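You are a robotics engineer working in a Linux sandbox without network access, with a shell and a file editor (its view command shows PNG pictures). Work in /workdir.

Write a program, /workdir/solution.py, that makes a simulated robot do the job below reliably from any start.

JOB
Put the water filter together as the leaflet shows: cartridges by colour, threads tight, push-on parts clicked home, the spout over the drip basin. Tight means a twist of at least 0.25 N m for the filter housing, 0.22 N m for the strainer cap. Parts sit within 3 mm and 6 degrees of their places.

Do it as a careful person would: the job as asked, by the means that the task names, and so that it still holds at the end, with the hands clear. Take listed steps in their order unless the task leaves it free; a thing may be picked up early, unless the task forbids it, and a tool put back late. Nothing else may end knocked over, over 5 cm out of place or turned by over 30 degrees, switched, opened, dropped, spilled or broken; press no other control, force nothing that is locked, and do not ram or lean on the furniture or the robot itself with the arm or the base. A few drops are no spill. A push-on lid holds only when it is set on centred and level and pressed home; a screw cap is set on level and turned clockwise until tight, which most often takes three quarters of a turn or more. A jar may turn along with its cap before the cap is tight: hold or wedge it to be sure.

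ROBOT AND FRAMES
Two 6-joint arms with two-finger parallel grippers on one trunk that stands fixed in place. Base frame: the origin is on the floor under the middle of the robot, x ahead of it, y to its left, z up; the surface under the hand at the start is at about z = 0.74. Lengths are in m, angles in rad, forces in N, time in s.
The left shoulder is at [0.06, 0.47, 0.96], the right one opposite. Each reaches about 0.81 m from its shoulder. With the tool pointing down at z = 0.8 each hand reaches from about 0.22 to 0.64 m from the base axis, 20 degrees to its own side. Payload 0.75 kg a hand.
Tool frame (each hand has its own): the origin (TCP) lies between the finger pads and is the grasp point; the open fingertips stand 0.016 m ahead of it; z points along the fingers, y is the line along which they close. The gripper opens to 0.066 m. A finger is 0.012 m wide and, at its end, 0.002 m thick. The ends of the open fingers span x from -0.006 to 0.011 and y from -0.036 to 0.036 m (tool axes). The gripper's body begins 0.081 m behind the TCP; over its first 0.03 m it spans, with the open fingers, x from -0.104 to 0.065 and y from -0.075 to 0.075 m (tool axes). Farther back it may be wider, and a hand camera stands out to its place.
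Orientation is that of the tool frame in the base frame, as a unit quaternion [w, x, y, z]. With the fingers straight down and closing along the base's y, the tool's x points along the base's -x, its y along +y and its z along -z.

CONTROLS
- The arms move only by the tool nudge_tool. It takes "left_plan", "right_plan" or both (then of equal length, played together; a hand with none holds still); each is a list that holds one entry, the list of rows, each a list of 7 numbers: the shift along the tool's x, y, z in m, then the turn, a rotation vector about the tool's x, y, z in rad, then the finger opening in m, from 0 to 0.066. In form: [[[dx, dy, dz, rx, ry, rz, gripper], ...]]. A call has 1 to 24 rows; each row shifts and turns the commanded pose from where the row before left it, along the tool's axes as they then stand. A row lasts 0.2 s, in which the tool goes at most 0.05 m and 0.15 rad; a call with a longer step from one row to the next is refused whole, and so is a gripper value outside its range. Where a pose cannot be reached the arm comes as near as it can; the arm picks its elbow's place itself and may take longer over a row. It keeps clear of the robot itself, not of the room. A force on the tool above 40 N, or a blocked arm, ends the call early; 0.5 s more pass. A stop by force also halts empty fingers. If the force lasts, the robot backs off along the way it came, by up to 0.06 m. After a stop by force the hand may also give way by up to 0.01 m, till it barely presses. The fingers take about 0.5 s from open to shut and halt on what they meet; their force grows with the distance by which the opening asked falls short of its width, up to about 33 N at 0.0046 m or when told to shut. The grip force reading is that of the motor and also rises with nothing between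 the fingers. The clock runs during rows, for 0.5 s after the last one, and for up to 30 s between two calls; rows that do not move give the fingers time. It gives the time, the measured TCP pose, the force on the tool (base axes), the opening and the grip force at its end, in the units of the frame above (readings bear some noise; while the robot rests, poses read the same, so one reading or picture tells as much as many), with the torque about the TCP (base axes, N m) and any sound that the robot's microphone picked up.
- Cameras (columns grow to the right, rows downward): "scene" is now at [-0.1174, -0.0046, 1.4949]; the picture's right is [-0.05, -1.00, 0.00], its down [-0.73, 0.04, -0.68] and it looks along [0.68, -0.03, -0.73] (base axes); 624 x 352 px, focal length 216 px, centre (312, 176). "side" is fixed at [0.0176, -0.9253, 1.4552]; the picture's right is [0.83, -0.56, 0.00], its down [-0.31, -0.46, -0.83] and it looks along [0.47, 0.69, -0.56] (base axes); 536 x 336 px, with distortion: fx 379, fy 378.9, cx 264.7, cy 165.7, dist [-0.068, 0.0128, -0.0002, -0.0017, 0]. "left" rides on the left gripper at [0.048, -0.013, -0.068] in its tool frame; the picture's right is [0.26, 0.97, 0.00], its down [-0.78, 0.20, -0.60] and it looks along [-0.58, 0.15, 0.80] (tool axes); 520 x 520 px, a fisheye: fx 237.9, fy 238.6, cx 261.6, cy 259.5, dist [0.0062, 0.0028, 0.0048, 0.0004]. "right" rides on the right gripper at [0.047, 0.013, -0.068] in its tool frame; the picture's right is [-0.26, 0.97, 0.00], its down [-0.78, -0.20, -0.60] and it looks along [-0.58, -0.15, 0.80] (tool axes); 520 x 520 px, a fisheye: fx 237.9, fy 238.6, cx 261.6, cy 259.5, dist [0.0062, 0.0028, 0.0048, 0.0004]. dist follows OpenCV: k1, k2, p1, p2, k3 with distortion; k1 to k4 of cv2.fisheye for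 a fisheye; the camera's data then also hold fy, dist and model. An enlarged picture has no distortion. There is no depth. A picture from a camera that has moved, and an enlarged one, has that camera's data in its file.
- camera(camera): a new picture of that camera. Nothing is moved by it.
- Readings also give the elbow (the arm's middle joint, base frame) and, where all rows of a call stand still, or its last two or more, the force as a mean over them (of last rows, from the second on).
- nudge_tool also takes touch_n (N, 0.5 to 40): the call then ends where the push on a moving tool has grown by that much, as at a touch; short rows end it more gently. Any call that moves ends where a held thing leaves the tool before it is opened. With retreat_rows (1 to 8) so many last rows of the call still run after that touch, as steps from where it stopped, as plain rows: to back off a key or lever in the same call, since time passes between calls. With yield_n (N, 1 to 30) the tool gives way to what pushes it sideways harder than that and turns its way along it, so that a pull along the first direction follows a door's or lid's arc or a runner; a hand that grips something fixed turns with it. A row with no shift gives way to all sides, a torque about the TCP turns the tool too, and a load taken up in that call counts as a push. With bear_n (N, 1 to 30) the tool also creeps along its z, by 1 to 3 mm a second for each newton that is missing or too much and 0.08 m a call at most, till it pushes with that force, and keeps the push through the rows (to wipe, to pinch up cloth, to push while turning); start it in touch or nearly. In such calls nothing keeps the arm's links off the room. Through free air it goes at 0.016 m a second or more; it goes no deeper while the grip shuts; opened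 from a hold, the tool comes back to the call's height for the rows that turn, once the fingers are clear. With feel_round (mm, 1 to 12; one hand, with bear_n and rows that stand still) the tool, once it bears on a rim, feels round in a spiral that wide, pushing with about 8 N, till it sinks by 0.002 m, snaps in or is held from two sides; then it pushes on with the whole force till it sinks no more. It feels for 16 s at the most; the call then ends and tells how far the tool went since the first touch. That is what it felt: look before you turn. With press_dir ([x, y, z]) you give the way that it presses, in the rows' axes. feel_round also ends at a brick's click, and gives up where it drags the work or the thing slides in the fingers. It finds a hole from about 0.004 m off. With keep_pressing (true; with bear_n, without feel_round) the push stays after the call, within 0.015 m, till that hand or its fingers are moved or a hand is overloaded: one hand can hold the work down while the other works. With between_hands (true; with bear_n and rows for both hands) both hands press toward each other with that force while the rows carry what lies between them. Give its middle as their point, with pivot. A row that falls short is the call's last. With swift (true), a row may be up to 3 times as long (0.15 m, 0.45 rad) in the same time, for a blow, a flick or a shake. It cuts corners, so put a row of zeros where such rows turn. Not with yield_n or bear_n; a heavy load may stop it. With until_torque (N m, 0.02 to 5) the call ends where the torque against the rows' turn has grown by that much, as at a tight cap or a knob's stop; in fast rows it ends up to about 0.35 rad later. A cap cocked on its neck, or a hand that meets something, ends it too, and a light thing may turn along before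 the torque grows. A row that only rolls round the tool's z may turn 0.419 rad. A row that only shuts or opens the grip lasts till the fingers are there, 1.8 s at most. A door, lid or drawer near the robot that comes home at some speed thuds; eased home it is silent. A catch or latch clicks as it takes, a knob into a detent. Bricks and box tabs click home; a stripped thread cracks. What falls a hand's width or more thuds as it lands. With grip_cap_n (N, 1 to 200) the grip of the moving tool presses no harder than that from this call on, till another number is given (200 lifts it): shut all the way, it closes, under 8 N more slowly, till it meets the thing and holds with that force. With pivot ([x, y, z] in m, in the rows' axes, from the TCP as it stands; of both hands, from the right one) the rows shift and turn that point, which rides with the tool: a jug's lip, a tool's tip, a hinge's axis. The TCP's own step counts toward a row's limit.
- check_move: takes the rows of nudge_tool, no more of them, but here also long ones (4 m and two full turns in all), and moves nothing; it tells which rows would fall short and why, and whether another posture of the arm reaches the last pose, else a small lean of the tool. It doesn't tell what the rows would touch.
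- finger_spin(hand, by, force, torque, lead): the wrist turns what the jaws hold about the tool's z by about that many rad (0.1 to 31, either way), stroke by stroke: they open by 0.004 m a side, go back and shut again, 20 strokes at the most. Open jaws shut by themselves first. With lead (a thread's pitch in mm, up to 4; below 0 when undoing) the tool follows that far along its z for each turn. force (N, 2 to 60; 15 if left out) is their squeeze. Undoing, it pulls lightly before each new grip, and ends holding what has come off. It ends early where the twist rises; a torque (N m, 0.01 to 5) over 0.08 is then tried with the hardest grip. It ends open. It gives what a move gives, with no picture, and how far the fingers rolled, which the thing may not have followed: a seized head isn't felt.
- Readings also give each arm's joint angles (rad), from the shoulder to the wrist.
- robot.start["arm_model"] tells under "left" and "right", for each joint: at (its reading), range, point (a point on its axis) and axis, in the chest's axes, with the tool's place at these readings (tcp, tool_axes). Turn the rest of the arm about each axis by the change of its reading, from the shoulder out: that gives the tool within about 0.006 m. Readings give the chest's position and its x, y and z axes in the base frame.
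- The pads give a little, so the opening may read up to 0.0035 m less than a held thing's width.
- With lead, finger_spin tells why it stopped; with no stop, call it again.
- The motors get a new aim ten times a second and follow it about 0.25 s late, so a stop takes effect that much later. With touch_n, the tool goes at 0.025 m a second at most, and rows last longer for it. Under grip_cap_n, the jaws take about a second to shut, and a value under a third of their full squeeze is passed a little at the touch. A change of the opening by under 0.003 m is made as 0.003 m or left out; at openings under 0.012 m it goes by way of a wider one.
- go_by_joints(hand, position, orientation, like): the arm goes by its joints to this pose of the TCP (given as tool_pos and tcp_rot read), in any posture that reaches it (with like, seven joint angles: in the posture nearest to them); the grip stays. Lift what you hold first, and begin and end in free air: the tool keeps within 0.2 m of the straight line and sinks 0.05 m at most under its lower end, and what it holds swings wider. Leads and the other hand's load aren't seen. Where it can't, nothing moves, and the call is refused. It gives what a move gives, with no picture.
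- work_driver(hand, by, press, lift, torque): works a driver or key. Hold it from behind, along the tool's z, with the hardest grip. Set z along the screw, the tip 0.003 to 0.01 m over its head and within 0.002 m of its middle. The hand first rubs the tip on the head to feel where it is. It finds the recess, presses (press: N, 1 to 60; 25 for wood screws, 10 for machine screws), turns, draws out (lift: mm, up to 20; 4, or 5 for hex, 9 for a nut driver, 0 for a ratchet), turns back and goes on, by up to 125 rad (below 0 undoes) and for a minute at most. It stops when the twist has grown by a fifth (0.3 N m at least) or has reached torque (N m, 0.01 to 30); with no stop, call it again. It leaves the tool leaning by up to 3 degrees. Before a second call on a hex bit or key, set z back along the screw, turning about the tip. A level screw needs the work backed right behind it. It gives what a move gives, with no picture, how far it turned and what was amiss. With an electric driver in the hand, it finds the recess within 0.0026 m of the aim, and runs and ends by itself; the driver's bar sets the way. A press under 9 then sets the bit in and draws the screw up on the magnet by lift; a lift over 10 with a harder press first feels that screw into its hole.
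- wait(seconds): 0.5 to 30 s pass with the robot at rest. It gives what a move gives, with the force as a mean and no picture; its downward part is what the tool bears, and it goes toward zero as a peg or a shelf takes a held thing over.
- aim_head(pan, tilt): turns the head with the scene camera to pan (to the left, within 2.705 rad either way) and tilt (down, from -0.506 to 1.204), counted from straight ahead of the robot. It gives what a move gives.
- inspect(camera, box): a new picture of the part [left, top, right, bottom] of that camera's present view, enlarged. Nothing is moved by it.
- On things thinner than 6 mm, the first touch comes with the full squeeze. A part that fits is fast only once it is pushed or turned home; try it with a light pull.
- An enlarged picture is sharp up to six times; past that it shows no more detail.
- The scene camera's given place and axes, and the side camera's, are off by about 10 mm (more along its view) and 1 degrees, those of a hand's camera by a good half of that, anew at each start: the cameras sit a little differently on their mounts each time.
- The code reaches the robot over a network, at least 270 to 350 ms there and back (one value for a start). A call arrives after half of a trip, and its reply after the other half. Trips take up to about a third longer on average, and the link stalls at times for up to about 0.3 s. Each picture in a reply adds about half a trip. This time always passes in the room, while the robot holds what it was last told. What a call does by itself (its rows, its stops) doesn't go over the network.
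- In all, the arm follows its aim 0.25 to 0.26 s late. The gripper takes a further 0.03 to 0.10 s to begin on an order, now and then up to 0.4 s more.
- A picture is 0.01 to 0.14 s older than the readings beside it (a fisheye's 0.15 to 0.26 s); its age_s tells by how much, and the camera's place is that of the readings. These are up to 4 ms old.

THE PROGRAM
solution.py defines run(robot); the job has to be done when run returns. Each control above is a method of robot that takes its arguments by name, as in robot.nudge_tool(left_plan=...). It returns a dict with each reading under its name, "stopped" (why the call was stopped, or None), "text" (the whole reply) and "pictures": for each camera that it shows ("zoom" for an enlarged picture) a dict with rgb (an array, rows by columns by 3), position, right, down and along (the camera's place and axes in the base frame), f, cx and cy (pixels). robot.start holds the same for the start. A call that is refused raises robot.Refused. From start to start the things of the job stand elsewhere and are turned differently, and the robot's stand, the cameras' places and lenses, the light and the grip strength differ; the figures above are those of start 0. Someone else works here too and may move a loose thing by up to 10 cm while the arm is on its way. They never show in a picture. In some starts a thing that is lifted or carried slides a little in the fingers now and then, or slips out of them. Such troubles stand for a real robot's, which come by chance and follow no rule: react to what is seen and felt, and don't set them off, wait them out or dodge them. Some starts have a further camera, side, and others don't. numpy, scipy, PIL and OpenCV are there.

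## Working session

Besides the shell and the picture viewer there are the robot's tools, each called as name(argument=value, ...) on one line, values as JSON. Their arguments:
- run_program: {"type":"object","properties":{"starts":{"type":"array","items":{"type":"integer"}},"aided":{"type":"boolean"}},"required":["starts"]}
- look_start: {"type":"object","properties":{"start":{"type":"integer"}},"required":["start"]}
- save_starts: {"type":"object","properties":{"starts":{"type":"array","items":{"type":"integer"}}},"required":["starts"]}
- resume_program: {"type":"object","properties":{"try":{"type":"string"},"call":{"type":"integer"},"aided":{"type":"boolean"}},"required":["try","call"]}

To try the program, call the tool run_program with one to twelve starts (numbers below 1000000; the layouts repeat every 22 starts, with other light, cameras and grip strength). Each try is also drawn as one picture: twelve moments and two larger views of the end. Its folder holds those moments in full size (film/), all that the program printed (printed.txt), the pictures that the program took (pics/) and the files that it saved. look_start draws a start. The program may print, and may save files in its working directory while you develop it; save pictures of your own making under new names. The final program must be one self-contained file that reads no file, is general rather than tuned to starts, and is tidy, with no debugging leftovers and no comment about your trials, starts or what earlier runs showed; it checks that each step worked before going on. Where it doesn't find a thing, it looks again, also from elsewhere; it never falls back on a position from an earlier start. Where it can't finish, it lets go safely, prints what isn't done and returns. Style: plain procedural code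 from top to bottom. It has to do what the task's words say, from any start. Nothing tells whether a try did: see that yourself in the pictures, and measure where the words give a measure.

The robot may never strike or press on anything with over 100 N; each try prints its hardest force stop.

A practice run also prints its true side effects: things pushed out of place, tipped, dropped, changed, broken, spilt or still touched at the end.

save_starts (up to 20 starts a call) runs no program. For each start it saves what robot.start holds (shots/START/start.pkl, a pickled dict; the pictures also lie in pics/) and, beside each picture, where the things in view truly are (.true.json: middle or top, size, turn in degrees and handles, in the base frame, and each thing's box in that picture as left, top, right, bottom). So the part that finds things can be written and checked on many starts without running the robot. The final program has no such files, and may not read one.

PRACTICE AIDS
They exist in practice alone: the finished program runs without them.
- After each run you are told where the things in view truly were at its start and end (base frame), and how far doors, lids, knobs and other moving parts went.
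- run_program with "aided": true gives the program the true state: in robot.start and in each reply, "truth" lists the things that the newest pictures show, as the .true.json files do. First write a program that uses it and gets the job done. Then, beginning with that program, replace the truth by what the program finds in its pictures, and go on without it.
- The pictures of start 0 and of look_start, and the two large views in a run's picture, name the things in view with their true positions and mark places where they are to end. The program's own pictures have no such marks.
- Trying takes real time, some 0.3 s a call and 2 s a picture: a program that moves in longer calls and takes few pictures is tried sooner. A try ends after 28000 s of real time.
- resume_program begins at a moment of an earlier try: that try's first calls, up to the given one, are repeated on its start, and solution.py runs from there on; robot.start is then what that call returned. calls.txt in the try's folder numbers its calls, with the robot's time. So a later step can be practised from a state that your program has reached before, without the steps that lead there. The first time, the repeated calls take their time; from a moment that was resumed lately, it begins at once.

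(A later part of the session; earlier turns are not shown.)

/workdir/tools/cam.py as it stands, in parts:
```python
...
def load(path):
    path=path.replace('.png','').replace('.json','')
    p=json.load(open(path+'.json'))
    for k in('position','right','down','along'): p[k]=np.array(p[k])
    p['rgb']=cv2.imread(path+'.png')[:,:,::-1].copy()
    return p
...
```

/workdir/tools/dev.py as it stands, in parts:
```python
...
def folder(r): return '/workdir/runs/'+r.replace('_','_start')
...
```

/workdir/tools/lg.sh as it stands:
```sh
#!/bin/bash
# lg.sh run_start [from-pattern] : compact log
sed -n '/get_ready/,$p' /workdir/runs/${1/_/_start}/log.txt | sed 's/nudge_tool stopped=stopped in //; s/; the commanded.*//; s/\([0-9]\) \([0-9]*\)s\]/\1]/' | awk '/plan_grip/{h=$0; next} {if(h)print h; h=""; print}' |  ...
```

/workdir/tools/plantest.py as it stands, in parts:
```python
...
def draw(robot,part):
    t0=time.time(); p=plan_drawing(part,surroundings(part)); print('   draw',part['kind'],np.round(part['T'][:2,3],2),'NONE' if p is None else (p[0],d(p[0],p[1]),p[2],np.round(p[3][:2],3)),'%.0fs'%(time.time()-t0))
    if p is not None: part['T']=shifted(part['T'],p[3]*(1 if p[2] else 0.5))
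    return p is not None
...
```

```bash
cd /workdir; cat > tools/strokes.py <<'EOF'
exec(open('/workdir/tools/dev.py').read())
# strokes.py RUN from to name: each stroke: tool at start and end relative to the true part
C=pickle.load(open(folder(sys.argv[1])+'/calls.pkl','rb'))
for i,c in enumerate(C):
    if int(sys.argv[2])<=c['n']<=int(sys.argv[3]) and 'until_torque' in c['kw']:
        h='left' if 'left_plan' in c['kw'] else 'right'; r=c['reply']; b=C[i-1]['reply']; p=np.array(r[h+'_tool_pos'])
        t=[]
        for q in (b,r):
            ts=[t for t in q.get('truth') or [] if sys.argv[4] in t['name']]
            t.append(min(ts,key=lambda t:np.linalg.norm(t['centre']-p+[0,0,.06])) if ts else None)
        f=lambda v,k=1e3:' '.join('%4.0f'%x for x in np.ravel(v)*k)
        print(c['n'],'tcp',f(b[h+'_tool_pos']),'>',f(p),'gap %.1f>%.1f'%(b[h+'_finger_gap']*1e3,r[h+'_finger_gap']*1e3),'F',f(r[h+'_ft_force'],1),'|',*['%s t%d y%d'%(f(x['centre']),x['tilt'],x['yaw']) if x else '-' for x in t],'STOP' if r['stopped'] else '')
EOF
python3 tools/strokes.py 024_91 538 660 housing; python3 tools/strokes.py 024_90 446 610 housing | awk 'NR%2==1'
```

```text
550 tcp  559  -55  914 >  559  -54  914 gap 36.5>36.7 F   -7  -11    1 |  560  -56  852 t0 y120  559  -56  851 t0 y16 
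555 tcp  559  -60  909 >  555  -54  908 gap 55.7>55.3 F   -9  -13    1 |  559  -56  852 t0 y117  559  -56  851 t0 y15 
560 tcp  559  -62  906 >  554  -53  907 gap 56.0>55.7 F  -12  -14    3 |  559  -56  852 t0 y116  559  -56  851 t0 y12 
566 tcp  559  -59  914 >  556  -54  914 gap 36.5>36.5 F  -12  -15    2 |  559  -56  852 t0 y104  559  -56  851 t0 y0 
571 tcp  559  -58  908 >  558  -54  908 gap 55.5>54.9 F   -3   -3    4 |  559  -56  852 t0 y74  559  -56  851 t0 y-28 
576 tcp  559  -59  904 >  557  -54  905 gap 55.7>55.3 F  -10  -13    2 |  559  -56  852 t0 y78  559  -56  851 t0 y-25 
581 tcp  559  -58  907 >  558  -54  908 gap 55.5>54.9 F  -11  -13    2 |  559  -56  852 t0 y73  559  -56  851 t0 y-30 
586 tcp  559  -59  906 >  557  -54  906 gap 55.5>55.5 F  -12  -13    3 |  559  -56  852 t0 y77  559  -56  851 t0 y-26 
591 tcp  559  -59  904 >  556  -54  903 gap 56.2>56.2 F  -12  -14    2 |  559  -56  852 t0 y68  559  -56  851 t0 y-37 
597 tcp  558  -58  904 >  557  -54  903 gap 56.0>56.0 F  -10  -12    2 |  559  -56  851 t0 y33  559  -56  851 t0 y-47 
603 tcp  555  -60  897 >  554  -53  897 gap 55.5>55.5 F  -11  -14    0 |  559  -56  851 t0 y21  559  -56  851 t0 y-52 
608 tcp  559  -62  896 >  554  -54  897 gap 55.9>55.5 F  -12  -14    1 |  559  -56  851 t0 y56  559  -56  851 t0 y-47 
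613 tcp  559  -60  903 >  556  -54  904 gap 55.7>55.5 F   -9  -12    0 |  559  -56  851 t0 y55  559  -56  851 t0 y-47 
618 tcp  559  -56  906 >  560  -55  906 gap 55.5>54.9 F  -13  -15    1 |  559  -56  851 t0 y5  559  -56  850 t0 y-98 
623 tcp  559  -57  907 >  563  -55  913 gap 54.5>36.3 F    2    4    1 |  559  -56  851 t0 y-18  559  -56  850 t0 y-117 STOP
629 tcp  559  -56  905 >  559  -54  906 gap 55.5>55.3 F  -10  -11    1 |  559  -56  851 t0 y-14  559  -56  850 t0 y-118 
643 tcp  546  -79  906 >  542  -72  907 gap 54.9>54.9 F  -12  -14    4 |  546  -75  851 t0 y-12  546  -75  850 t0 y-117 
648 tcp  546  -79  901 >  545  -73  901 gap 56.0>55.5 F  -13  -16    2 |  546  -75  851 t0 y-19  546  -75  850 t0 y-118 
653 tcp  546  -78  904 >  546  -73  904 gap 55.9>55.5 F  -16  -17    4 |  546  -75  851 t0 y-20  546  -75  850 t0 y-119 
658 tcp  546  -79  902 >  545  -73  902 gap 56.0>55.5 F  -16  -17    2 |  546  -75  851 t0 y-19  546  -75  850 t0 y-118 
459 tcp  554    9  915 >  561   16  915 gap 54.9>54.9 F  -12    7    0 |  561   15  852 t0 y-171  561   15  851 t0 y101 
469 tcp  554    9  912 >  561   16  912 gap 55.5>55.3 F  -15    8   -1 |  561   15  852 t0 y-173  561   15  851 t0 y99 
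479 tcp  556    9  917 >  562   15  917 gap 36.7>36.7 F  -14    7    2 |  562   14  851 t0 y24  562   14  850 t0 y-64 
489 tcp  558    9  917 >  562   11  917 gap 36.5>36.3 F  -14    8    2 |  562   15  849 t0 y-116  562   15  849 t0 y156 
499 tcp  558    9  916 >  562   13  916 gap 36.3>36.3 F  -15    9    2 |  562   15  848 t0 y99  562   15  848 t0 y10 
509 tcp  557    9  910 >  561   10  916 gap 54.0>36.5 F   -1    0    1 |  562   14  847 t0 y-33  562   15  847 t0 y-68 STOP
520 tcp  555    8  905 >  562   16  905 gap 55.9>55.9 F  -14    7    1 |  562   15  847 t0 y-42  562   15  846 t0 y-130 
530 tcp  552    8  900 >  562   18  900 gap 56.0>56.0 F  -16    8   -0 |  562   15  847 t0 y-41  563   14  846 t0 y-129 
547 tcp  560    9  914 >  565   13  914 gap 36.3>36.3 F  -11    6   -1 |  565   15  846 t0 y-122  565   15  846 t0 y150 
557 tcp  557    9  902 >  565   15  902 gap 55.7>55.7 F  -14    7    0 |  565   15  846 t0 y-165  565   15  845 t0 y106 
569 tcp  554   15  912 >  562   13  912 gap 35.0>35.0 F  -18   14    4 |  552   21  846 t0 y137  561   21  845 t1 y48 
579 tcp  552   15  903 >  561   23  903 gap 55.7>55.7 F  -19   12    2 |  560   21  846 t0 y143  561   21  845 t0 y55 
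589 tcp  554   15  914 >  562   21  914 gap 36.5>36.5 F  -18   13    1 |  561   21  845 t0 y59  561   21  844 t0 y-29 
599 tcp  554   15  910 >  562   19  910 gap 36.7>36.5 F   12   -6    1 |  562   21  844 t0 y-110  562   21  843 t0 y-178 STOP
```

```bash
cd /workdir; tools/lg.sh 024_92 170 | sed -n '/plan_grip elbow/,$p' | grep -v "mount_part" | head -50; echo;  tools/lg.sh 024_94 150 | sed -n '/plan_grip gauze/,$p' | head -24
```

```text
[764] plan_grip elbow (582 219 751)t96 left w30 16/-12 via (360 -0 751)t96 c19.6
[777] see_grip (-0.7 0.2 -0.8)(-2.7 1.7 -0.7)
[787] put_down (358 -0 751)t96
[787] plan_grip elbow (358 -0 751)t96 left w30 36/58 via None c11.5
[801] see_grip (1.1 1.0 1.7)(0.5 16.1 -4.5)
[801] see_base (-4.7 -1.8 1.0) (-0.6 0.0 -0.2)
[810] lower 43/-53 c10 17.3 of 15 (-0.6 3.9 29.1)(-1.0 -0.3 21.8)(2.1 -1.8 17.3) true 480 139 810 t18 y-1
[816] lower 44/-53 c4 17.0 of 15 (1.7 1.6 28.9)(1.3 2.0 22.7)(3.4 -0.3 17.0) true 481 141 810 t20 y-1
[822] lower 44/-53 c4 16.9 of 15 (0.7 4.9 31.5)(1.2 -0.1 24.9)(3.1 -3.1 16.9) true 480 138 810 t24 y-1
[828] lower 44/-53 c4 16.6 of 15 (1.7 3.2 30.3)(0.8 -0.7 22.0)(2.1 -2.5 16.6) true 480 140 811 t27 y0
[834] lower 44/-53 c4 16.6 of 15 (1.3 4.6 31.3)(0.8 0.5 22.4)(2.5 -1.2 16.6) true 480 141 810 t29 y-1
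[844] lower 43/-53 c7 0.8 of 15 (1.7 4.2 30.0)(0.3 1.5 22.5)(4.5 7.4 0.8) 
[849] seated True (-0.2 0.2 -0.1) t0.2 turn -92 true 493 134 784 t96 y-4 bias (-17.0 -1.8 -8.0)
[849] widest_swing left w19 n12 22/39..22/-52
[860] seated True (-0.0 -0.1 0.4) t0.3 turn 1 true 499 130 784 t96 y1
[860] pressing_pose left 7/23
[867] push 20 F (-2 0 7) moved (-7.7 7.5 -20.5)
[869] push 28 F (-5 2 24) moved (1.9 0.5 -1.8)
[871] push 33 F (-1 0 28) moved (2.3 -0.4 -2.6)
[873] push 33 F (-3 1 28) moved (2.4 0.5 -2.0)
[875] press_home False true 499 130 784 t96 y1
[875] pressing_pose left 7/23
[882] push 20 F (-4 3 8) moved (-7.6 5.4 -18.7)
[884] push 28 F (-2 0 29) moved (0.5 -0.1 -0.7)
[886] push 33 F (2 -1 32) moved (0.2 0.1 -0.5)
[888] push 33 F (-6 3 30) moved (0.1 0.2 -0.4)
[890] press_home False true 499 130 784 t96 y1
end [892] 1820s cpu 191

[592] plan_grip gauze (599 368 756) left w16 15/-9 via None c0.2
[608] see_grip (-5.1 -0.7 -7.7)(-0.3 -41.0 -0.1)
[608] line_up NONE
[611] see_grip (4.9 0.6 5.3)(-0.0 37.5 -0.0)
[623] put_down (274 182 756)
[623] plan_grip gauze (274 182 756) left w16 14/-46 via None c0.4
[634] see_grip (-4.1 -0.9 -5.7)(-0.0 -34.3 0.1)
[634] line_up NONE
[637] see_grip (1.3 0.7 5.0)(-0.2 18.9 -0.1)
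[639] see_grip (2.1 0.2 0.2)(-0.2 13.6 0.0)
[651] put_down (332 120 756)
[651] plan_grip gauze (332 120 756) left w16 14/-7 via None c0.2
[663] see_grip (-5.6 -1.0 -5.8)(0.1 -39.4 -0.2)
[663] line_up NONE
[666] see_grip (4.0 1.1 5.8)(-0.9 32.5 0.2)
[668] see_grip (0.8 -0.1 -0.1)(0.1 5.4 -0.1)
[680] put_down (273 182 756)
[680] plan_grip gauze (273 182 756) left w16 14/-46 via None c0.4
[693] see_grip (-5.2 -1.0 -5.9)(-0.1 -38.4 -0.2)
[693] line_up NONE
[696] see_grip (4.1 0.9 5.8)(-0.2 35.5 0.2)
[708] put_down (272 186 756)
[708] plan_grip gauze (272 186 756) left w16 14/-46 via None c0.4
[721] see_grip (-6.2 -0.9 -6.8)(-0.1 -41.1 -0.0)
```

```bash
cd /workdir; cat tools/showfit.py; cat src/d_pictures.py | sed -n 40,141p; grep "call 608 " runs/024_start94/fitlog.txt | cut -c1-150; grep "call 513 " runs/024_start88/fitlog.txt | cut -c1-150;  grep "call 849 \|call 801 " runs/024_start92/fitlog.txt | cut -c1-150
```

```text
exec(open('/workdir/tools/dev.py').read())
# showfit.py size cols run_start:k[:viewindex][c] ...   (c = crop)
ims=[]
for a in sys.argv[3:]:
    crop=a.endswith('c'); a=a.rstrip('c').split(':')
    F=load_fit(a[0],int(a[1])); v=F['views'][int(a[2]) if len(a)>2 else -1]
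    S=int(sys.argv[1]); sol=moved(F['result'][0],F['solids']); sc=S/520
    if crop:
        e=visible_edges(v,sol,F['others'])['pixels']
        if len(e): sc=min(4,S/(np.ptp(e,axis=0).max()+30))
    im=overlay(v,sol,F['others'],scale=sc,crop=crop)[::-1,::-1].copy()
    cv2.putText(im,'%s:%s %.2f'%(a[0],a[1],F['result'][1]),(3,14),0,0.45,(255,255,0),1,cv2.LINE_AA); ims.append(im)
sheet(ims,'/workdir/view/a.png',int(sys.argv[2]))
def shade(solids, eye, rays):
    """The colour that rays are expected to meet (nan where unknown), with the distance and the solid."""
    depth, index, level = cast(solids, eye, rays)
    table = np.array([COLOURS[s["colour"]] for s in solids] + [COLOURS["unknown"]], float)
    return table[index] * (0.75 + 0.25 * level[:, None]), depth, index


def visible_edges(view, solids, others):
    """The edges of solids that a view should show, each with the colour step expected across it."""
    eye = view["T"][:3, 3]
    points, tangents, lengths, owner = outline(solids, eye)
    keep = np.flatnonzero(in_view(view, points))
    rays, distance = unit(points[keep] - eye), np.linalg.norm(points[keep] - eye, axis=1)
    across = np.cross(rays, tangents[keep])
    weight = np.clip(np.linalg.norm(across, axis=1) * lengths[keep] / distance * view["f"][0] / 4, 0, 1.5)
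    across = unit(across)
    sides = [shade(solids + others, eye, unit(rays + k * across / view["f"][0])) for k in (-0.8, 0.8)]
    own = [(index == owner[keep]) & (abs(depth - distance) < 0.003 + 0.4 * np.array([s["half"][0] for s in solids])[owner[keep]])
           for _, depth, index in sides]
    covered = np.minimum(sides[0][1], sides[1][1]) < distance - 0.012
    step = np.log(sides[1][0]) - np.log(sides[0][0])
    mirrors = np.array([s["colour"] == "chrome" for s in solids + others] + [False])
    good = (own[0] | own[1]) & ~covered & ~(np.linalg.norm(step, axis=1) < 0.2) & ~(mirrors[sides[0][2]] & mirrors[sides[1][2]])
    keep, across = keep[good], across[good]
    pixels = project(view, points[keep])
    tangent = unit(project(view, points[keep] + 1e-4 * tangents[keep]) - pixels)
    normal = tangent[:, ::-1] * [1, -1]
    normal *= np.sign(np.sum(normal * (project(view, points[keep] + 1e-4 * across) - pixels), 1))[:, None]
    return dict(id=keep, points=points[keep], pixels=pixels, normal=normal, step=step[good], weight=weight[good])


def edge_profiles(view, edges, reach):
    """How much the picture looks like each edge, at half-pixel steps along its normal."""
    offsets = np.arange(-2 * reach - 3, 2 * reach + 4) / 2
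    pixels = edges["pixels"][:, None] + offsets[None, :, None] * edges["normal"][:, None]
    colours = sample(view["image"], pixels)
    usable = sample(view["usable"], pixels, cv2.INTER_NEAREST)
    slope = (colours[:, 4:] - colours[:, :-4]) / (colours.mean(1, keepdims=True) + 15)
    expected = np.nan_to_num(unit(edges["step"]))
    size = np.linalg.norm(slope, axis=2)
    along = np.maximum(np.einsum("nkc,nc->nk", slope, expected), 0)
    strength = np.where(np.isnan(edges["step"][:, :1]), 0.6 * size, along ** 3 / (size ** 2 + 1e-9))
    peak = np.zeros_like(strength)
    middle = strength[:, 1:-1]
    peak[:, 1:-1] = (middle >= strength[:, 2:]) & (middle > strength[:, :-2])
    bend = np.minimum(strength[:, 2:] + strength[:, :-2] - 2 * middle, -1e-9)
    where = offsets[3:-3] + np.clip((strength[:, :-2] - strength[:, 2:]) / bend / 4, -0.25, 0.25)
    score = peak[:, 1:-1] * middle ** 2 / (middle ** 2 + 0.12 ** 2) * usable[:, 1:-5] * usable[:, 5:-1]
    best = np.argsort(-score, 1)[:, :5]
    return np.take_along_axis(where, best, 1), np.take_along_axis(score, best, 1)


def settle_edges(J, where, score, weight, u, prior_at, blurs):
    """Moves the parameters u till the edges lie on peaks of their profiles; returns u and the support."""
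    for blur in blurs:
        pull = score * np.exp(-0.5 * ((where - (J @ u)[:, None]) / blur) ** 2)
        total = pull.sum(1) + 1e-9
        w = weight * total / (total + 0.25) / (2 * blur ** 2 + 2)
        u = np.linalg.solve(J.T @ (J * w[:, None]) + np.eye(len(u)), J.T @ (w * (pull * where).sum(1) / total) + prior_at)
    found = (score * np.exp(-0.5 * (where - (J @ u)[:, None]) ** 2)).max(1)
    return u, weight @ found - 0.5 * (u - prior_at) @ (u - prior_at), J.T @ (J * w[:, None])


def fit(views, solids, others, centre, freedom, reach=12, rounds=3):
    """The small motion of solids about centre that lays their edges on those of the pictures.

    The rows of freedom are the motions allowed (shift, then turn), each one standard deviation long.
    Returns the motion, the share of the expected edges that was found, their number and the information gained.
    """
    freedom = np.asarray(freedom, float)
    total, share, count, information = np.zeros(len(freedom)), 0.0, 0.0, None
    draws = np.random.default_rng(0).normal(size=(24, len(freedom)))
    for stage in range(rounds):
        motion = twist(total @ freedom, centre)
        rows = []
        for view in views:
            edges = visible_edges(view, moved(motion, solids), others)
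            if len(edges["id"]) > 3:
                back = apply(inv(motion), edges["points"])
                J = np.stack([np.sum((project(view, apply(twist((total + 0.01 * e) @ freedom, centre), back))
                                      - edges["pixels"]) * edges["normal"], 1) / 0.01 for e in np.eye(len(freedom))], 1)
                rows.append((J, *edge_profiles(view, edges, max(4, reach // 2 ** stage)), edges["weight"]))
        if not rows:
            return np.eye(4), 0.0, 0.0, None
        J, where, score, weight = [np.concatenate(column) for column in zip(*rows)]
        wide = max(4, reach // 2 ** stage) / 2
        starts = [(0 * total, np.geomspace(wide, 0.8, 12)), (0 * total, np.geomspace(1.5, 0.8, 6))]
        if stage == 0:
            scale = min(1.0, wide / (np.sqrt(np.mean(np.sum(J * J, 1))) + 1e-9))
            starts += [(scale * d, np.geomspace(max(wide / 3, 1), 0.8, 8)) for d in draws]
        u, support, information = max((settle_edges(J, where, score, weight, u, -total, blurs) for u, blurs in starts),
                                      key=lambda result: result[1])
        total = total + u
        count = weight.sum()
        share = (support + 0.5 * total @ total) / count
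    return twist(total @ freedom, centre), share, count, information


def free_motions(shift, angle):
    return np.diag([shift] * 3 + [angle] * 3)


fit 236 call 608 see_grip/laid: 3 solids share 0.41 n 272 move [-0.7  0.5  2. ] [-0.3 -0.3  0.1]
fit 237 call 608 see_grip/laid: 3 solids share 0.44 n 265 move [-1.1  0.9  2.3] [-2.1 -2.7 -0. ]
fit 238 call 608 see_grip/laid: 3 solids share 0.49 n 112 move [-2.6  1.1  3.3] [-2.1 -2.9  0.3]
fit 239 call 608 see_grip/laid: 3 solids share 0.49 n 113 move [-2.6  1.2  3.1] [0.8 0.6 0.3]
fit 240 call 608 see_grip/laid: 3 solids share 0.34 n 201 move [-0.3  0.   0.1] [ 9.2 10.9  0.2]
fit 241 call 608 see_grip/laid: 3 solids share 0.49 n 112 move [-2.7  1.2  3.1] [2.6 2.8 0.4]
fit 242 call 608 see_grip/laid: 3 solids share 0.42 n 126 move [-4.7  2.8  6.8] [5.2 5.9 1.5]
fit 243 call 608 g/see_base: 17 solids share 0.58 n 610 move [0.7 2.5 0.2] [-0.  -0.2  0.2]
fit 167 call 513 see_grip/laid: 6 solids share 0.35 n 257 move [ 2.2 -1.1  0.4] [-0.7 -1.1  0. ]
fit 168 call 513 see_grip/laid: 6 solids share 0.36 n 270 move [ 2.4 -1.   0.8] [-1.5 -2.   0.1]
fit 169 call 513 see_grip/laid: 6 solids share 0.45 n 134 move [-1.2  1.2  3.5] [ 3.7 -1.3 -0.4]
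fit 170 call 513 see_grip/laid: 6 solids share 0.24 n 348 move [ 1.1  0.5 -8.9] [ 1.5 -2.4  3. ]
fit 171 call 513 see_grip/laid: 6 solids share 0.29 n 308 move [ 4.9 -2.4 -2.7] [4.1 5.5 0.3]
fit 172 call 513 see_grip/laid: 6 solids share 0.20 n 369 move [ 3.4 -0.9  1.4] [5.9 2.9 0.8]
fit 173 call 513 see_grip/laid: 6 solids share 0.29 n 311 move [-5.8  1.7 -0.2] [ 1.5 -1.2 -0.3]
fit 174 call 513 g/see_base: 17 solids share 0.00 n 0 move [0. 0. 0.] [0. 0. 0.]
fit 175 call 513 spot/verify: 44 solids share 0.00 n 0 move [0. 0. 0.] [0. 0. 0.]
fit 176 call 513 spot/verify: 44 solids share 0.00 n 3 move [ 0. -0.  0.] [-0.  0.  0.]
fit 177 call 513 spot/verify: 44 solids share 0.00 n 0 move [0. 0. 0.] [0. 0. 0.]
fit 303 call 801 see_grip/laid: 5 solids share 0.45 n 116 move [-0.3 -0.2  0.4] [-0.   0.1  0.1]
fit 304 call 801 see_grip/laid: 5 solids share 0.59 n 112 move [-0.6  0.4 -0.5] [-16.    4.    2.7]
fit 305 call 801 see_grip/laid: 5 solids share 0.56 n 104 move [-0.3  1.7 -2.5] [-5.4  2.   4.6]
fit 306 call 801 see_grip/laid: 5 solids share 0.57 n 104 move [-0.3  1.7 -2.2] [0.8 1.4 3.5]
fit 307 call 801 see_grip/laid: 5 solids share 0.56 n 109 move [-0.3  0.5 -1.2] [-4.   2.   4.3]
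fit 308 call 801 see_grip/laid: 5 solids share 0.56 n 126 move [-0.5  0.2 -1.6] [-2.9  2.6  3.8]
fit 309 call 801 see_grip/laid: 5 solids share 0.58 n 105 move [-0.3 -1.3 -1.7] [-3.2  1.3  3.7]
fit 310 call 801 g/see_base: 17 solids share 0.69 n 556 move [-4.3 -1.  -0.2] [-0.6  0.  -0.2]
fit 340 call 849 g/see_base: 17 solids share 0.85 n 613 move [-0.5  0.3 -1.5] [-0.5 -0.1  0.1]
fit 341 call 849 seated/fit_part: 5 solids share 0.36 n 39 move [-0.2  0.2 -0.1] [-0.2 -0.1  1.2]
fit 342 call 849 seated/fit_part: 5 solids share 0.42 n 41 move [-1.3  2.5 -0.8] [-1.1  4.5  1.9]
fit 343 call 849 seated/fit_part: 5 solids share 0.37 n 38 move [-8.2  3.   1.1] [-1.5 -1.7  1.6]
```

```bash
cd /workdir; python3 tools/showfit.py 500 3 024_94:236 024_94:241 024_88:167:0 024_88:167:1 024_88:169:1 024_92:303 024_92:304 024_92:341 024_92:341:0
```

```text
(no output)
```

View /workdir/view/a.png

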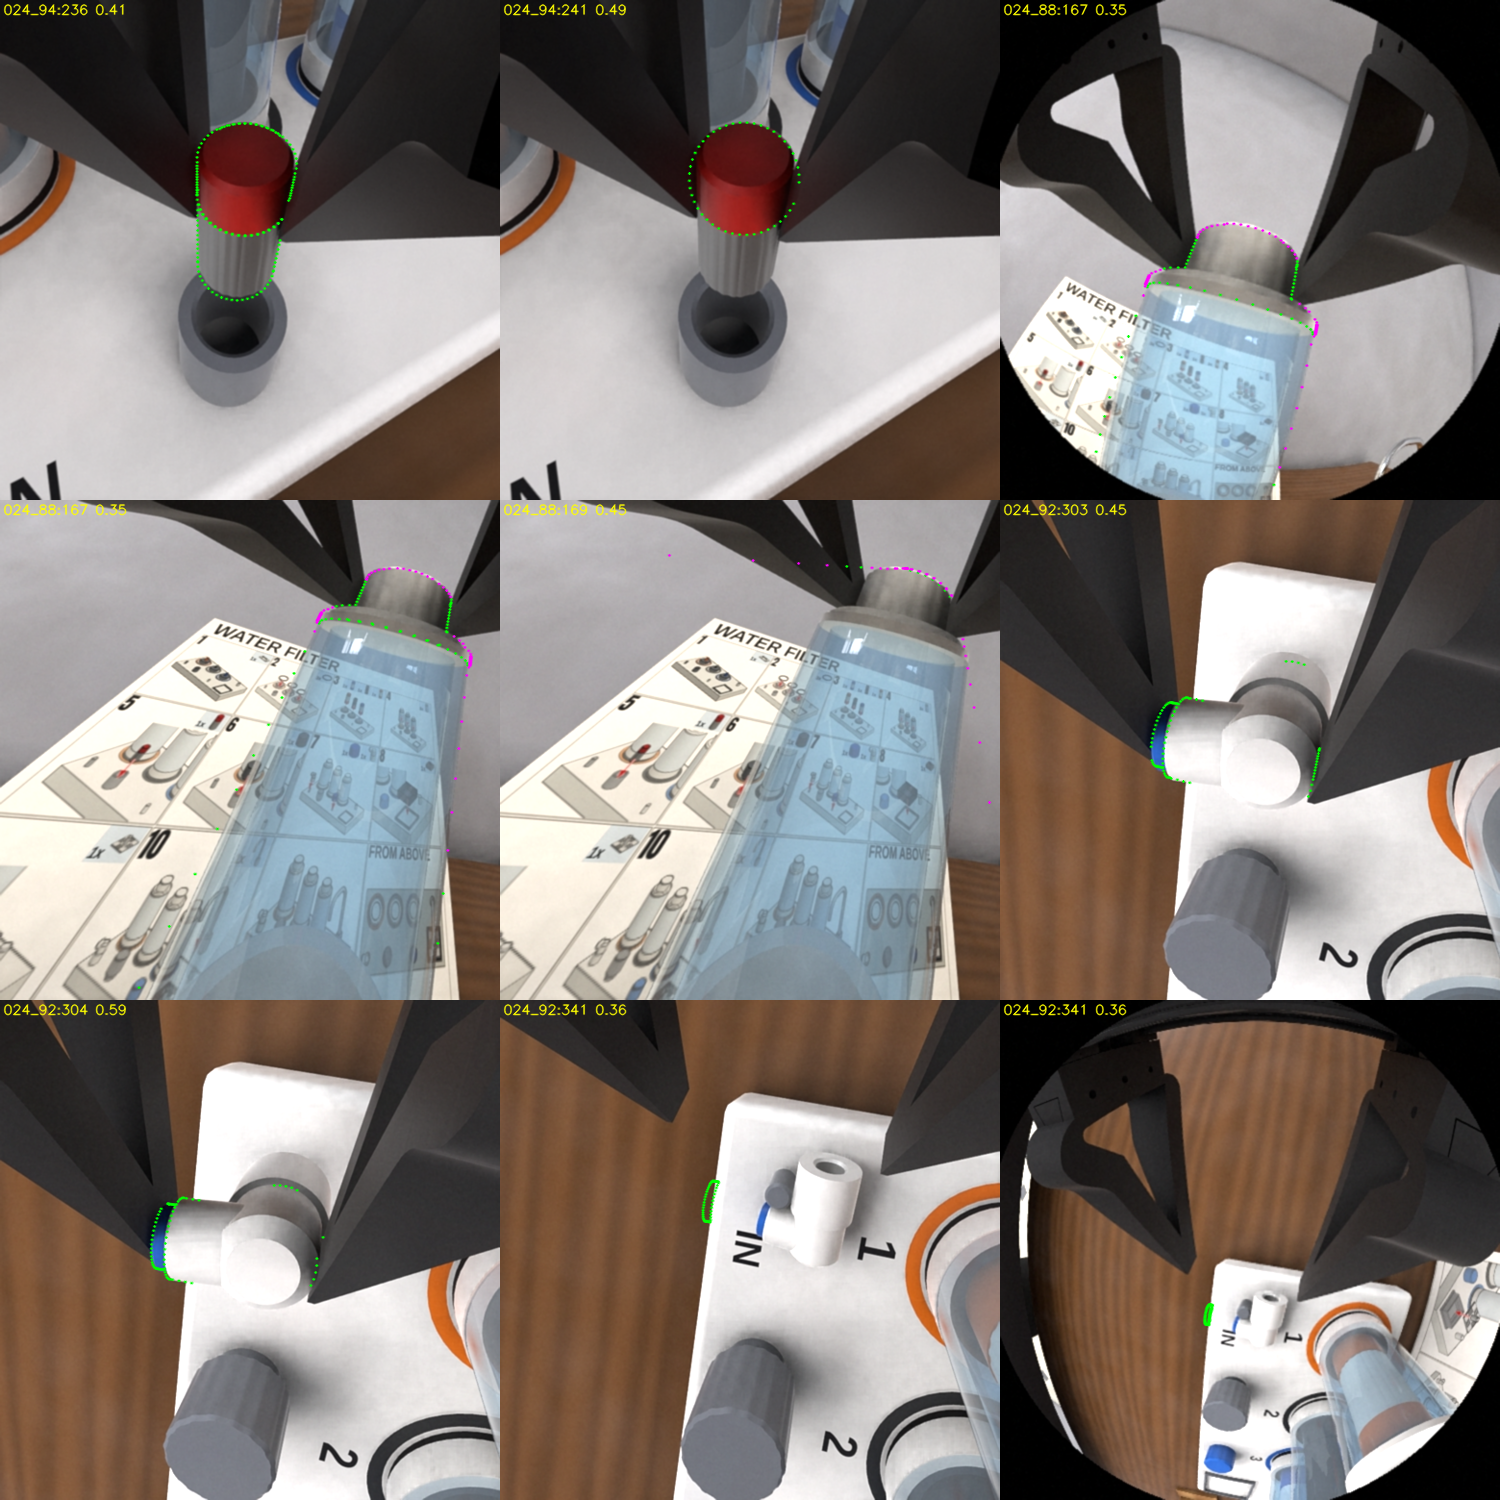

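```bash
cd /workdir
tools/lg.sh 024_102 150 | sed -n '/plan_grip ring/,/plan_grip sediment/p' | grep -v "mount_part\|seated True\|push 4\|take True"; echo ...; tools/lg.sh 024_102 150 | sed -n '/plan_grip gauze/,$p' | grep -v "mount_part\|seated True\|^  " | head -44
```

```text
[50] plan_grip ring (344 -291 758) right w58 0/-76 via (330 -60 742) c8.4
[71] put_down (325 -61 742)
[71] plan_grip ring (325 -61 742) left w58 14/3 via None c1.8
   [88] row 4 (left hand): the held thing left the tool
[89] slide HELD BACK (-0.2 -0.3 -2.5)
[89] still_held LOST
[98] survey 5s ring(548 166 783)t16
[98] find_again ring (548 166 783)t16
[101] seated False (-5.2 2.5 10.8) t15.8 turn 120 true 553 167 786 t21 y20
[101] plan_grip ring (544 166 787)t15 left w58 23/6 via None c1.1
   [111] row 7 (left hand): the held thing left the tool
[112] slide HELD BACK (1.6 -1.2 0.8)
[112] still_held LOST
[112] take False gap 13.2 true 554 164 786 t21 y-3
[120] survey 3s ring(545 162 787)t16
[120] find_again ring (545 162 787)t16
[123] seated False (-4.6 -0.6 10.1) t21.2 turn 118 true 554 164 786 t21 y-3
[123] plan_grip ring (545 162 786)t21 left w58 28/37 via None c1.5
   [132] row 7 (left hand): the held thing left the tool
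[133] slide HELD BACK (1.1 0.2 2.2)
[133] still_held LOST
[133] take False gap 18.7 true 559 164 776 t0 y-7
[141] survey 3s ring(551 162 776)
[141] find_again ring (551 162 776)
[144] plan_grip ring (378 -221 759) right w58 0/-71 via (330 -60 742) c9.0
[167] put_down (331 -63 742)
[167] plan_grip ring (331 -63 742) left w58 22/3 via None c2.4
[190] lower 22/-1 c3 0.6 of 15 (0.4 1.8 25.2)(-1.0 0.3 19.7)(0.3 0.1 0.6) 
[195] plan_grip ring (310 -362 759) right w58 36/111 via None c4.5
[222] lower 37/-3 c6 14.8 of 15 (0.4 3.2 24.4)(0.1 -2.0 20.0)(2.0 -1.8 14.8) true 563 -5 791 t1 y150
[235] lower 40/-3 c10 1.1 of 15 (1.2 3.0 26.6)(-0.0 0.4 21.2)(0.8 -0.2 1.1) 
[240] plan_grip sediment (485 429 784) left w36 15/5 via None c0.1
...
[668] plan_grip gauze (616 370 756) left w16 15/0 via None c0.2
[684] see_grip (-5.7 -0.8 -6.9)(-0.5 -46.2 -1.0)
[684] line_up NONE
[687] see_grip (2.4 0.8 6.0)(-0.7 22.9 0.3)
[689] see_grip (2.7 0.4 1.7)(0.1 20.8 0.0)
[700] put_down (270 241 756)
[700] plan_grip gauze (270 241 756) left w16 0/47 via None c0.6
[713] see_grip (-2.9 -1.0 -7.6)(0.4 -30.0 0.8)
[719] lower 29/69 c7 20.0 of 22 (-0.7 2.1 37.0)(-0.8 1.3 30.1)(-1.2 -6.5 20.0) true 477 101 811 t53 y142
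[726] lower 30/70 c4 7.7 of 22 (1.5 0.4 37.9)(0.5 -0.0 29.3)(6.4 0.9 7.7) true 489 104 804 t76 y129
[728] push 12 F (2 -4 14) moved (-0.5 -1.8 -1.1)
[733] plan_grip cap (391 44 754) left w35 15/12 via None c0.1
[751] lower 15/11 c6 1.0 of 7 (-1.8 2.1 19.9)(-2.3 -0.3 11.4)(-0.6 -0.1 1.0) 
[756] widest_swing left w35 n15 15/98..14/-20
[821] screwed_down 5.7 after 119:11 120:5 119:8 120:8 119:7 119:5 120:6 120:5 119:31 12!:-38 8!:-37 base (1.3 0.4) -0.6 true 476 104 797 t0 y122
[821] plan_grip knob (737 -264 751) NONE
[821] draw knob NONE (737 -264 751) true 747 -258 751 t0 y45 -> (737 -264 751) true 747 -258 751 t0 y45
[836] see_grip (4.6 -1.0 -0.9)(0.4 7.2 -0.3)
[848] put_down (360 63 754)t93
[848] shift_part True spout (660 -241 754) -> (360 63 754)t93
[848] plan_grip knob (737 -264 751) right w32 52/13 via None c9.8
[867] lower 52/-60 c6 10.9 of 13 (1.0 4.0 30.7)(-0.6 0.7 17.9)(0.5 0.1 10.9) true 475 -5 797 t1 y3
[874] lower 51/-60 c4 0.3 of 13 (2.2 3.8 27.5)(0.7 0.6 19.5)(1.4 -1.3 0.3) 
[879] pressing_pose right 22/3
[886] push 20 F (3 4 20) moved (0.5 0.2 -1.3)
[888] press_home True true 475 -6 785 t0 y4
[888] plan_grip elbow (285 60 751)t95 left w30 43/-27 via None c13.0
[904] see_grip (0.7 0.2 0.6)(-1.7 4.1 -2.6)
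[909] lower 56/-58 c6 16.2 of 15 (0.6 4.1 29.4)(0.4 4.4 23.0)(1.6 2.4 16.2) true 475 183 808 t2 y3
[918] lower 57/-58 c7 15.3 of 15 (1.9 3.4 29.2)(0.9 3.1 20.3)(1.7 0.3 15.3) true 474 183 807 t2 y4
[927] lower 57/-58 c7 16.1 of 15 (2.5 3.8 28.8)(3.4 2.8 22.7)(5.2 2.0 16.1) true 478 181 808 t1 y4
[934] lower 57/-58 c4 1.2 of 15 (1.6 1.8 28.6)(-0.5 1.0 19.6)(-1.2 1.1 1.2) 
[939] widest_swing left w19 n12 22/39..22/-55
[953] pressing_pose left 0/35
[960] push 20 F (-6 4 22) moved (-0.1 0.8 -1.5)
[962] press_home True true 477 189 792 t0 y-94
[962] plan_grip basin (548 -339 750) right w58 7/-20 via None c0.1
Traceback (most recent call last):
IndexError: index 0 is out of bounds for axis 0 with size 0

end [979] 1990s cpu 194
```

```bash
cd /workdir; tools/lg.sh 024_104 150 | sed -n '/plan_grip housing/,/widest_swing/p' | grep -v "mount_part\|push 4\|take True" | head -32; echo ...; tools/lg.sh 024_104 150 | sed -n '/plan_grip elbow/,$p' | grep -v "mount_part\|^  " | head -30; python3 - <<'EOF'
import pickle
C=pickle.load(open('/workdir/runs/024_start104/calls.pkl','rb'))
print([t for t in C[-3]['reply']['truth']][:2])
EOF
```

```text
[276] plan_grip housing (531 391 768)t90 left w38 30/-97 via None c5.6
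[296] lower 59/17 c3 -0.1 of 2 (-0.1 5.4 17.0)(-0.4 -1.0 9.5)(-1.0 -0.9 -0.1) 
[301] seated True (-0.8 -0.2 -0.4) t0.1 turn 29 true 560 -70 852 t0 y150 bias (0.7 -0.4 1.0)
[301] widest_swing right w38 n15 45/60..45/-59
[540] plan_grip housing (615 128 769)t90 left w55 17/-14 via (330 -0 769)t90 c11.4
[563] put_down (328 -3 769)t90
[563] plan_grip housing (328 -3 769)t90 left w38 45/-81 via None c4.2
[590] lower 44/-6 c6 0.5 of 2 (-2.7 3.9 16.2)(-1.4 0.4 9.5)(-1.7 0.6 0.5) 
[595] seated True (-1.0 0.5 -0.1) t0.2 turn 40 true 555 3 852 t0 y139 bias (0.6 -0.1 1.2)
[595] widest_swing left w38 n11 45/42..45/-45
[675] plan_grip housing (785 305 769)t90 left w55 38/-8 via (330 -0 769)t90 c15.3
[699] put_down (333 -3 769)t90
[699] plan_grip housing (333 -3 769)t90 right w38 45/44 via None c5.6
[724] lower 44/28 c6 1.6 of 2 (-2.7 4.5 16.1)(-2.7 -0.6 8.5)(-0.2 -0.8 1.6) 
[729] seated True (-0.3 -0.8 -0.2) t0.1 turn -51 true 555 -167 852 t0 y-122 bias (0.7 0.0 2.1)
[729] widest_swing right w38 n17 15/67..14/-67
...
[939] plan_grip elbow (547 277 751)t96 left w30 43/86 via None c11.0
[954] see_grip (0.5 0.7 1.5)(-2.2 0.5 -2.5)
[959] lower 52/-46 c6 13.9 of 15 (-0.0 3.2 26.6)(-0.9 -0.1 21.7)(0.8 -1.4 13.9) true 469 24 807 t1 y2
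[969] lower 53/-46 c7 0.8 of 15 (1.0 3.8 29.7)(0.6 0.1 23.0)(0.7 -0.3 0.8) 
[974] seated True (-0.2 -0.0 0.2) t0.2 turn -94 true 470 25 793 t0 y2 bias (-0.3 -1.0 0.7)
[974] widest_swing left w19 n12 22/50..22/-43
[986] seated True (0.3 0.1 -0.0) t0.3 turn 3 true 475 31 793 t0 y-94
[986] widest_swing left w30 n1 22/42..22/46
[1000] seated True (-0.0 0.5 0.3) t0.5 turn 3 true 475 30 793 t0 y-91
[1000] widest_swing left w30 n1 22/43..22/45
[1013] seated True (-0.2 0.5 0.1) t1.0 turn -3 true 474 31 793 t0 y-85
[1013] widest_swing left w30 n1 22/48..22/46
[1025] seated True (-0.2 0.5 0.1) t1.2 turn -6 true 474 30 793 t0 y-81
[1025] widest_swing left w30 n1 22/52..22/46
[1036] seated True (0.0 0.3 0.2) t0.6 turn 1 true 475 30 793 t0 y-90
[1036] pressing_pose left 14/0
[1045] push 20 F (3 -4 23) moved (-0.2 0.4 -1.4)
[1047] press_home True true 475 31 792 t0 y-90
[1047] plan_grip basin (635 -453 750) right w58 0/-13 via None c0.1
[1073] lower 0/-122 c12 -0.4 of 4 (0.4 3.5 17.4)(-0.5 0.3 11.3)(0.5 0.1 -0.4) 
[1078] seated True (0.1 0.7 -1.4) t0.1 turn 0 true 491 -259 784 t0 y90 bias (-0.9 0.0 -0.6)
[1078] plan_grip grid (700 -584 750) right w12 22/-10 via None c1.1
[1093] lower 22/-25 c3 -0.3 of 9 (-0.3 1.0 22.6)(-1.4 0.0 16.9)(2.0 -0.3 -0.3) 
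[1098] seated True (1.3 1.3 0.4) t0.1 turn -90 true 492 -258 795 t0 y90 bias (-2.8 -0.6 -0.4)
[1098] plan_grip spout (762 -336 754) right w10 46/3 via None c12.1
[1109] see_grip (2.9 -1.7 -2.6)(0.4 0.2 -2.1)
[1115] lower 45/-21 c6 0.3 of 19 (-0.6 2.7 34.0)(-1.5 0.0 25.6)(1.8 -1.0 0.3) 
[1120] seated True (0.6 1.0 0.9) t3.5 turn -91 true 578 -304 854 t4 y2 bias (2.7 5.1 -2.0)
[1120] widest_swing right w10 n1 52/-20..52/-28
[1131] seated True (0.2 0.8 1.1) t3.2 turn -86 true 574 -304 854 t4 y-3
[{'name': 'seal ring', 'centre': [0.563, 0.006, 0.776], 'size': [0.058, 0.058, 0.004], 'yaw': -7.0, 'tilt': 0, 'foot_top_z': [0.774, 0.778]}, {'name': 'sediment cartridge', 'centre': [0.561, 0.006, 0.833], 'size': [0.036, 0.036, 0.088], 'yaw': -97.0, 'tilt': 0, 'foot_top_z': [0.789, 0.877]}]
```

```bash
cd /workdir; sed -n 1,20p src/b_solids.py; sed -n 47,98p src/b_solids.py; cat tools/gripfits.py; cat tools/pics.py
```

```text
# ---------------------------------------------------------------- solids


def cyl(radius, z0, z1, colour, at=(0, 0), hole=0.0, frame=None, top=None):
    """A cylinder or, with another radius at its top, a cone."""
    T, top = pose([at[0], at[1], (z0 + z1) / 2]), radius if top is None else top
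    return dict(round=True, T=T if frame is None else frame @ T, hole=hole, colour=colour, shaded=False,
                flare=np.full(2, (top - radius) / (z1 - z0)), half=np.array([radius + top, radius + top, z1 - z0]) / 2)


def capped(radius, z0, z1, bevel, colour, at=(0, 0), hole=0.0, frame=None):
    """A cylinder with a bevel round its top."""
    return [cyl(radius, z0, z1 - bevel, colour, at, hole, frame), cyl(radius, z1 - bevel, z1, colour, at, 0, frame, radius - bevel)]


def box(hx, hy, z0, z1, colour, at=(0, 0), hole=0.0, frame=None, flare=(0, 0)):
    """A box whose half widths, hx and hy at mid height, grow by flare for each metre along z."""
    return dict(cyl(hx, z0, z1, colour, at, hole, frame), round=False, flare=np.array(flare, float), shaded=not any(flare),
                half=np.array([hx, hy, (z1 - z0) / 2]))

def cast(solids, eye, rays):
    """For each ray the distance to the first solid, its index (-1 for none) and how level its face lies."""
    depth, index, level = np.full(len(rays), np.inf), np.full(len(rays), -1), np.ones(len(rays))
    for i, s in enumerate(solids):
        R, towards = s["T"][:3, :3], s["T"][:3, 3] - eye
        near = np.flatnonzero((rays @ towards) ** 2 >= towards @ towards - bulk(s) ** 2)
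        if not len(near):
            continue
        o, d = -towards @ R, rays[near] @ R + 1e-12
        za, zb = (-s["half"][2] - o[2]) / d[:, 2], (s["half"][2] - o[2]) / d[:, 2]
        cap = np.minimum(za, zb)
        enter, leave = span(o, d, s["half"], s)
        enter, leave = np.maximum(enter, cap), np.minimum(leave, np.maximum(za, zb))
        if s["hole"]:
            h0, h1 = span(o, d, np.full(2, s["hole"]), s)
            enter = np.where((h0 < enter) & (enter < h1), h1, enter)
        hit = (enter < leave) & (enter > 0) & (enter < depth[near])
        depth[near[hit]], index[near[hit]] = enter[hit], i
        level[near[hit]] = np.where(enter[hit] == cap[hit], abs(R[2, 2]), 0.6 * np.hypot(R[2, 0], R[2, 1])) if s["shaded"] else 1
    return depth, index, level


def outline(solids, eye):
    """Points along the edges and the silhouettes of solids: place, tangent, length stood for and owner."""
    ring = (np.arange(48) + 0.5) * 2 * np.pi / 48
    radial = np.stack([np.cos(ring), np.sin(ring), 0 * ring], 1)
    along = (np.arange(14)[:, None] + 0.5) / 7 - 1
    out = []
    for i, s in enumerate(solids):
        half, pieces = s["half"], []
        sizes = [half] + ([np.array([s["hole"], s["hole"], half[2]])] if s["hole"] else [])
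        if s["round"]:
            for size in sizes:
                for z in (-half[2], half[2]):
                    pieces.append((radial * (size[0] + s["flare"][0] * z) + UP * z, np.cross(UP, radial), size[0] * 2 * np.pi / 48))
            o = apply(inv(s["T"]), eye)
            for side in () if s["flare"].any() else (-1, 1):
                a = heading(o) + side * np.arccos(min(1, half[0] / max(np.hypot(o[0], o[1]), 1e-9)))
                pieces.append((half[0] * rot_z(a)[:, 0] + along * half[2] * UP, UP, half[2] / 7))
        else:
            for size in sizes:
                for k, axis in enumerate(np.eye(3)):
                    for a, b in ((1, 1), (1, -1), (-1, 1), (-1, -1)):
                        line = np.roll([0, a, b], k) + along * axis
                        line = line * (size + line[:, 2:] * size[2] * np.append(s["flare"], 0))
                        pieces.append((line, unit(line[1] - line[0]), size[k] / 7))
        for points, tangent, length in pieces:
            n = len(points)
            out.append((apply(s["T"], points), np.broadcast_to(tangent, (n, 3)) @ s["T"][:3, :3].T,
                        np.full(n, length), np.full(n, i)))
    return [np.concatenate(column) for column in zip(*out)]

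exec(open('/workdir/tools/dev.py').read())
import re
def kind_of(solids):
    for k,s in SHAPES.items():
        if len(s)==len(solids) and all(a['colour']==b['colour'] and np.allclose(a['half'],b['half']) for a,b in zip(s,solids)): return k
out={}
for r in sys.argv[2:]:
    F=load_fits(r); lines=[l for l in open(folder(r)+'/fitlog.txt') if sys.argv[1] in l]
    by={}
    for l in lines:
        k=int(l.split()[1]); by.setdefault(F[k]['n'],[]).append(F[k])
    for n,fs in by.items(): out.setdefault(kind_of(fs[0]['solids']),[]).append('/'.join('%d'%(100*f['result'][1]) for f in fs))
for k,v in out.items(): print(k,' '.join(v[:40]))
import sys,glob,cv2,numpy as np
sys.path.insert(0,'/workdir/tools'); from picmap import pic_of
# pics.py size cols run_start:call ...
S=int(sys.argv[1]); ims=[]
for a in sys.argv[3:]:
    r,ns=a.split(':')
    for n in ns.split(','):
        f=pic_of(r,n); im=cv2.imread(f)
        if im.shape[0]==im.shape[1]: im=im[::-1,::-1]
        im=cv2.convertScaleAbs(cv2.resize(im,None,fx=S/max(im.shape),fy=S/max(im.shape),interpolation=cv2.INTER_AREA),alpha=1.3); cv2.putText(im,'%s:%s'%(r,n),(3,14),0,0.45,(0,255,255),1,cv2.LINE_AA); ims.append(im)
c=int(sys.argv[2]); W=np.zeros((S*((len(ims)+c-1)//c),S*c,3),np.uint8)
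for k,i in enumerate(ims): W[k//c*S:k//c*S+i.shape[0],k%c*S:k%c*S+i.shape[1]]=i
cv2.imwrite('/workdir/view/a.png',W)
```

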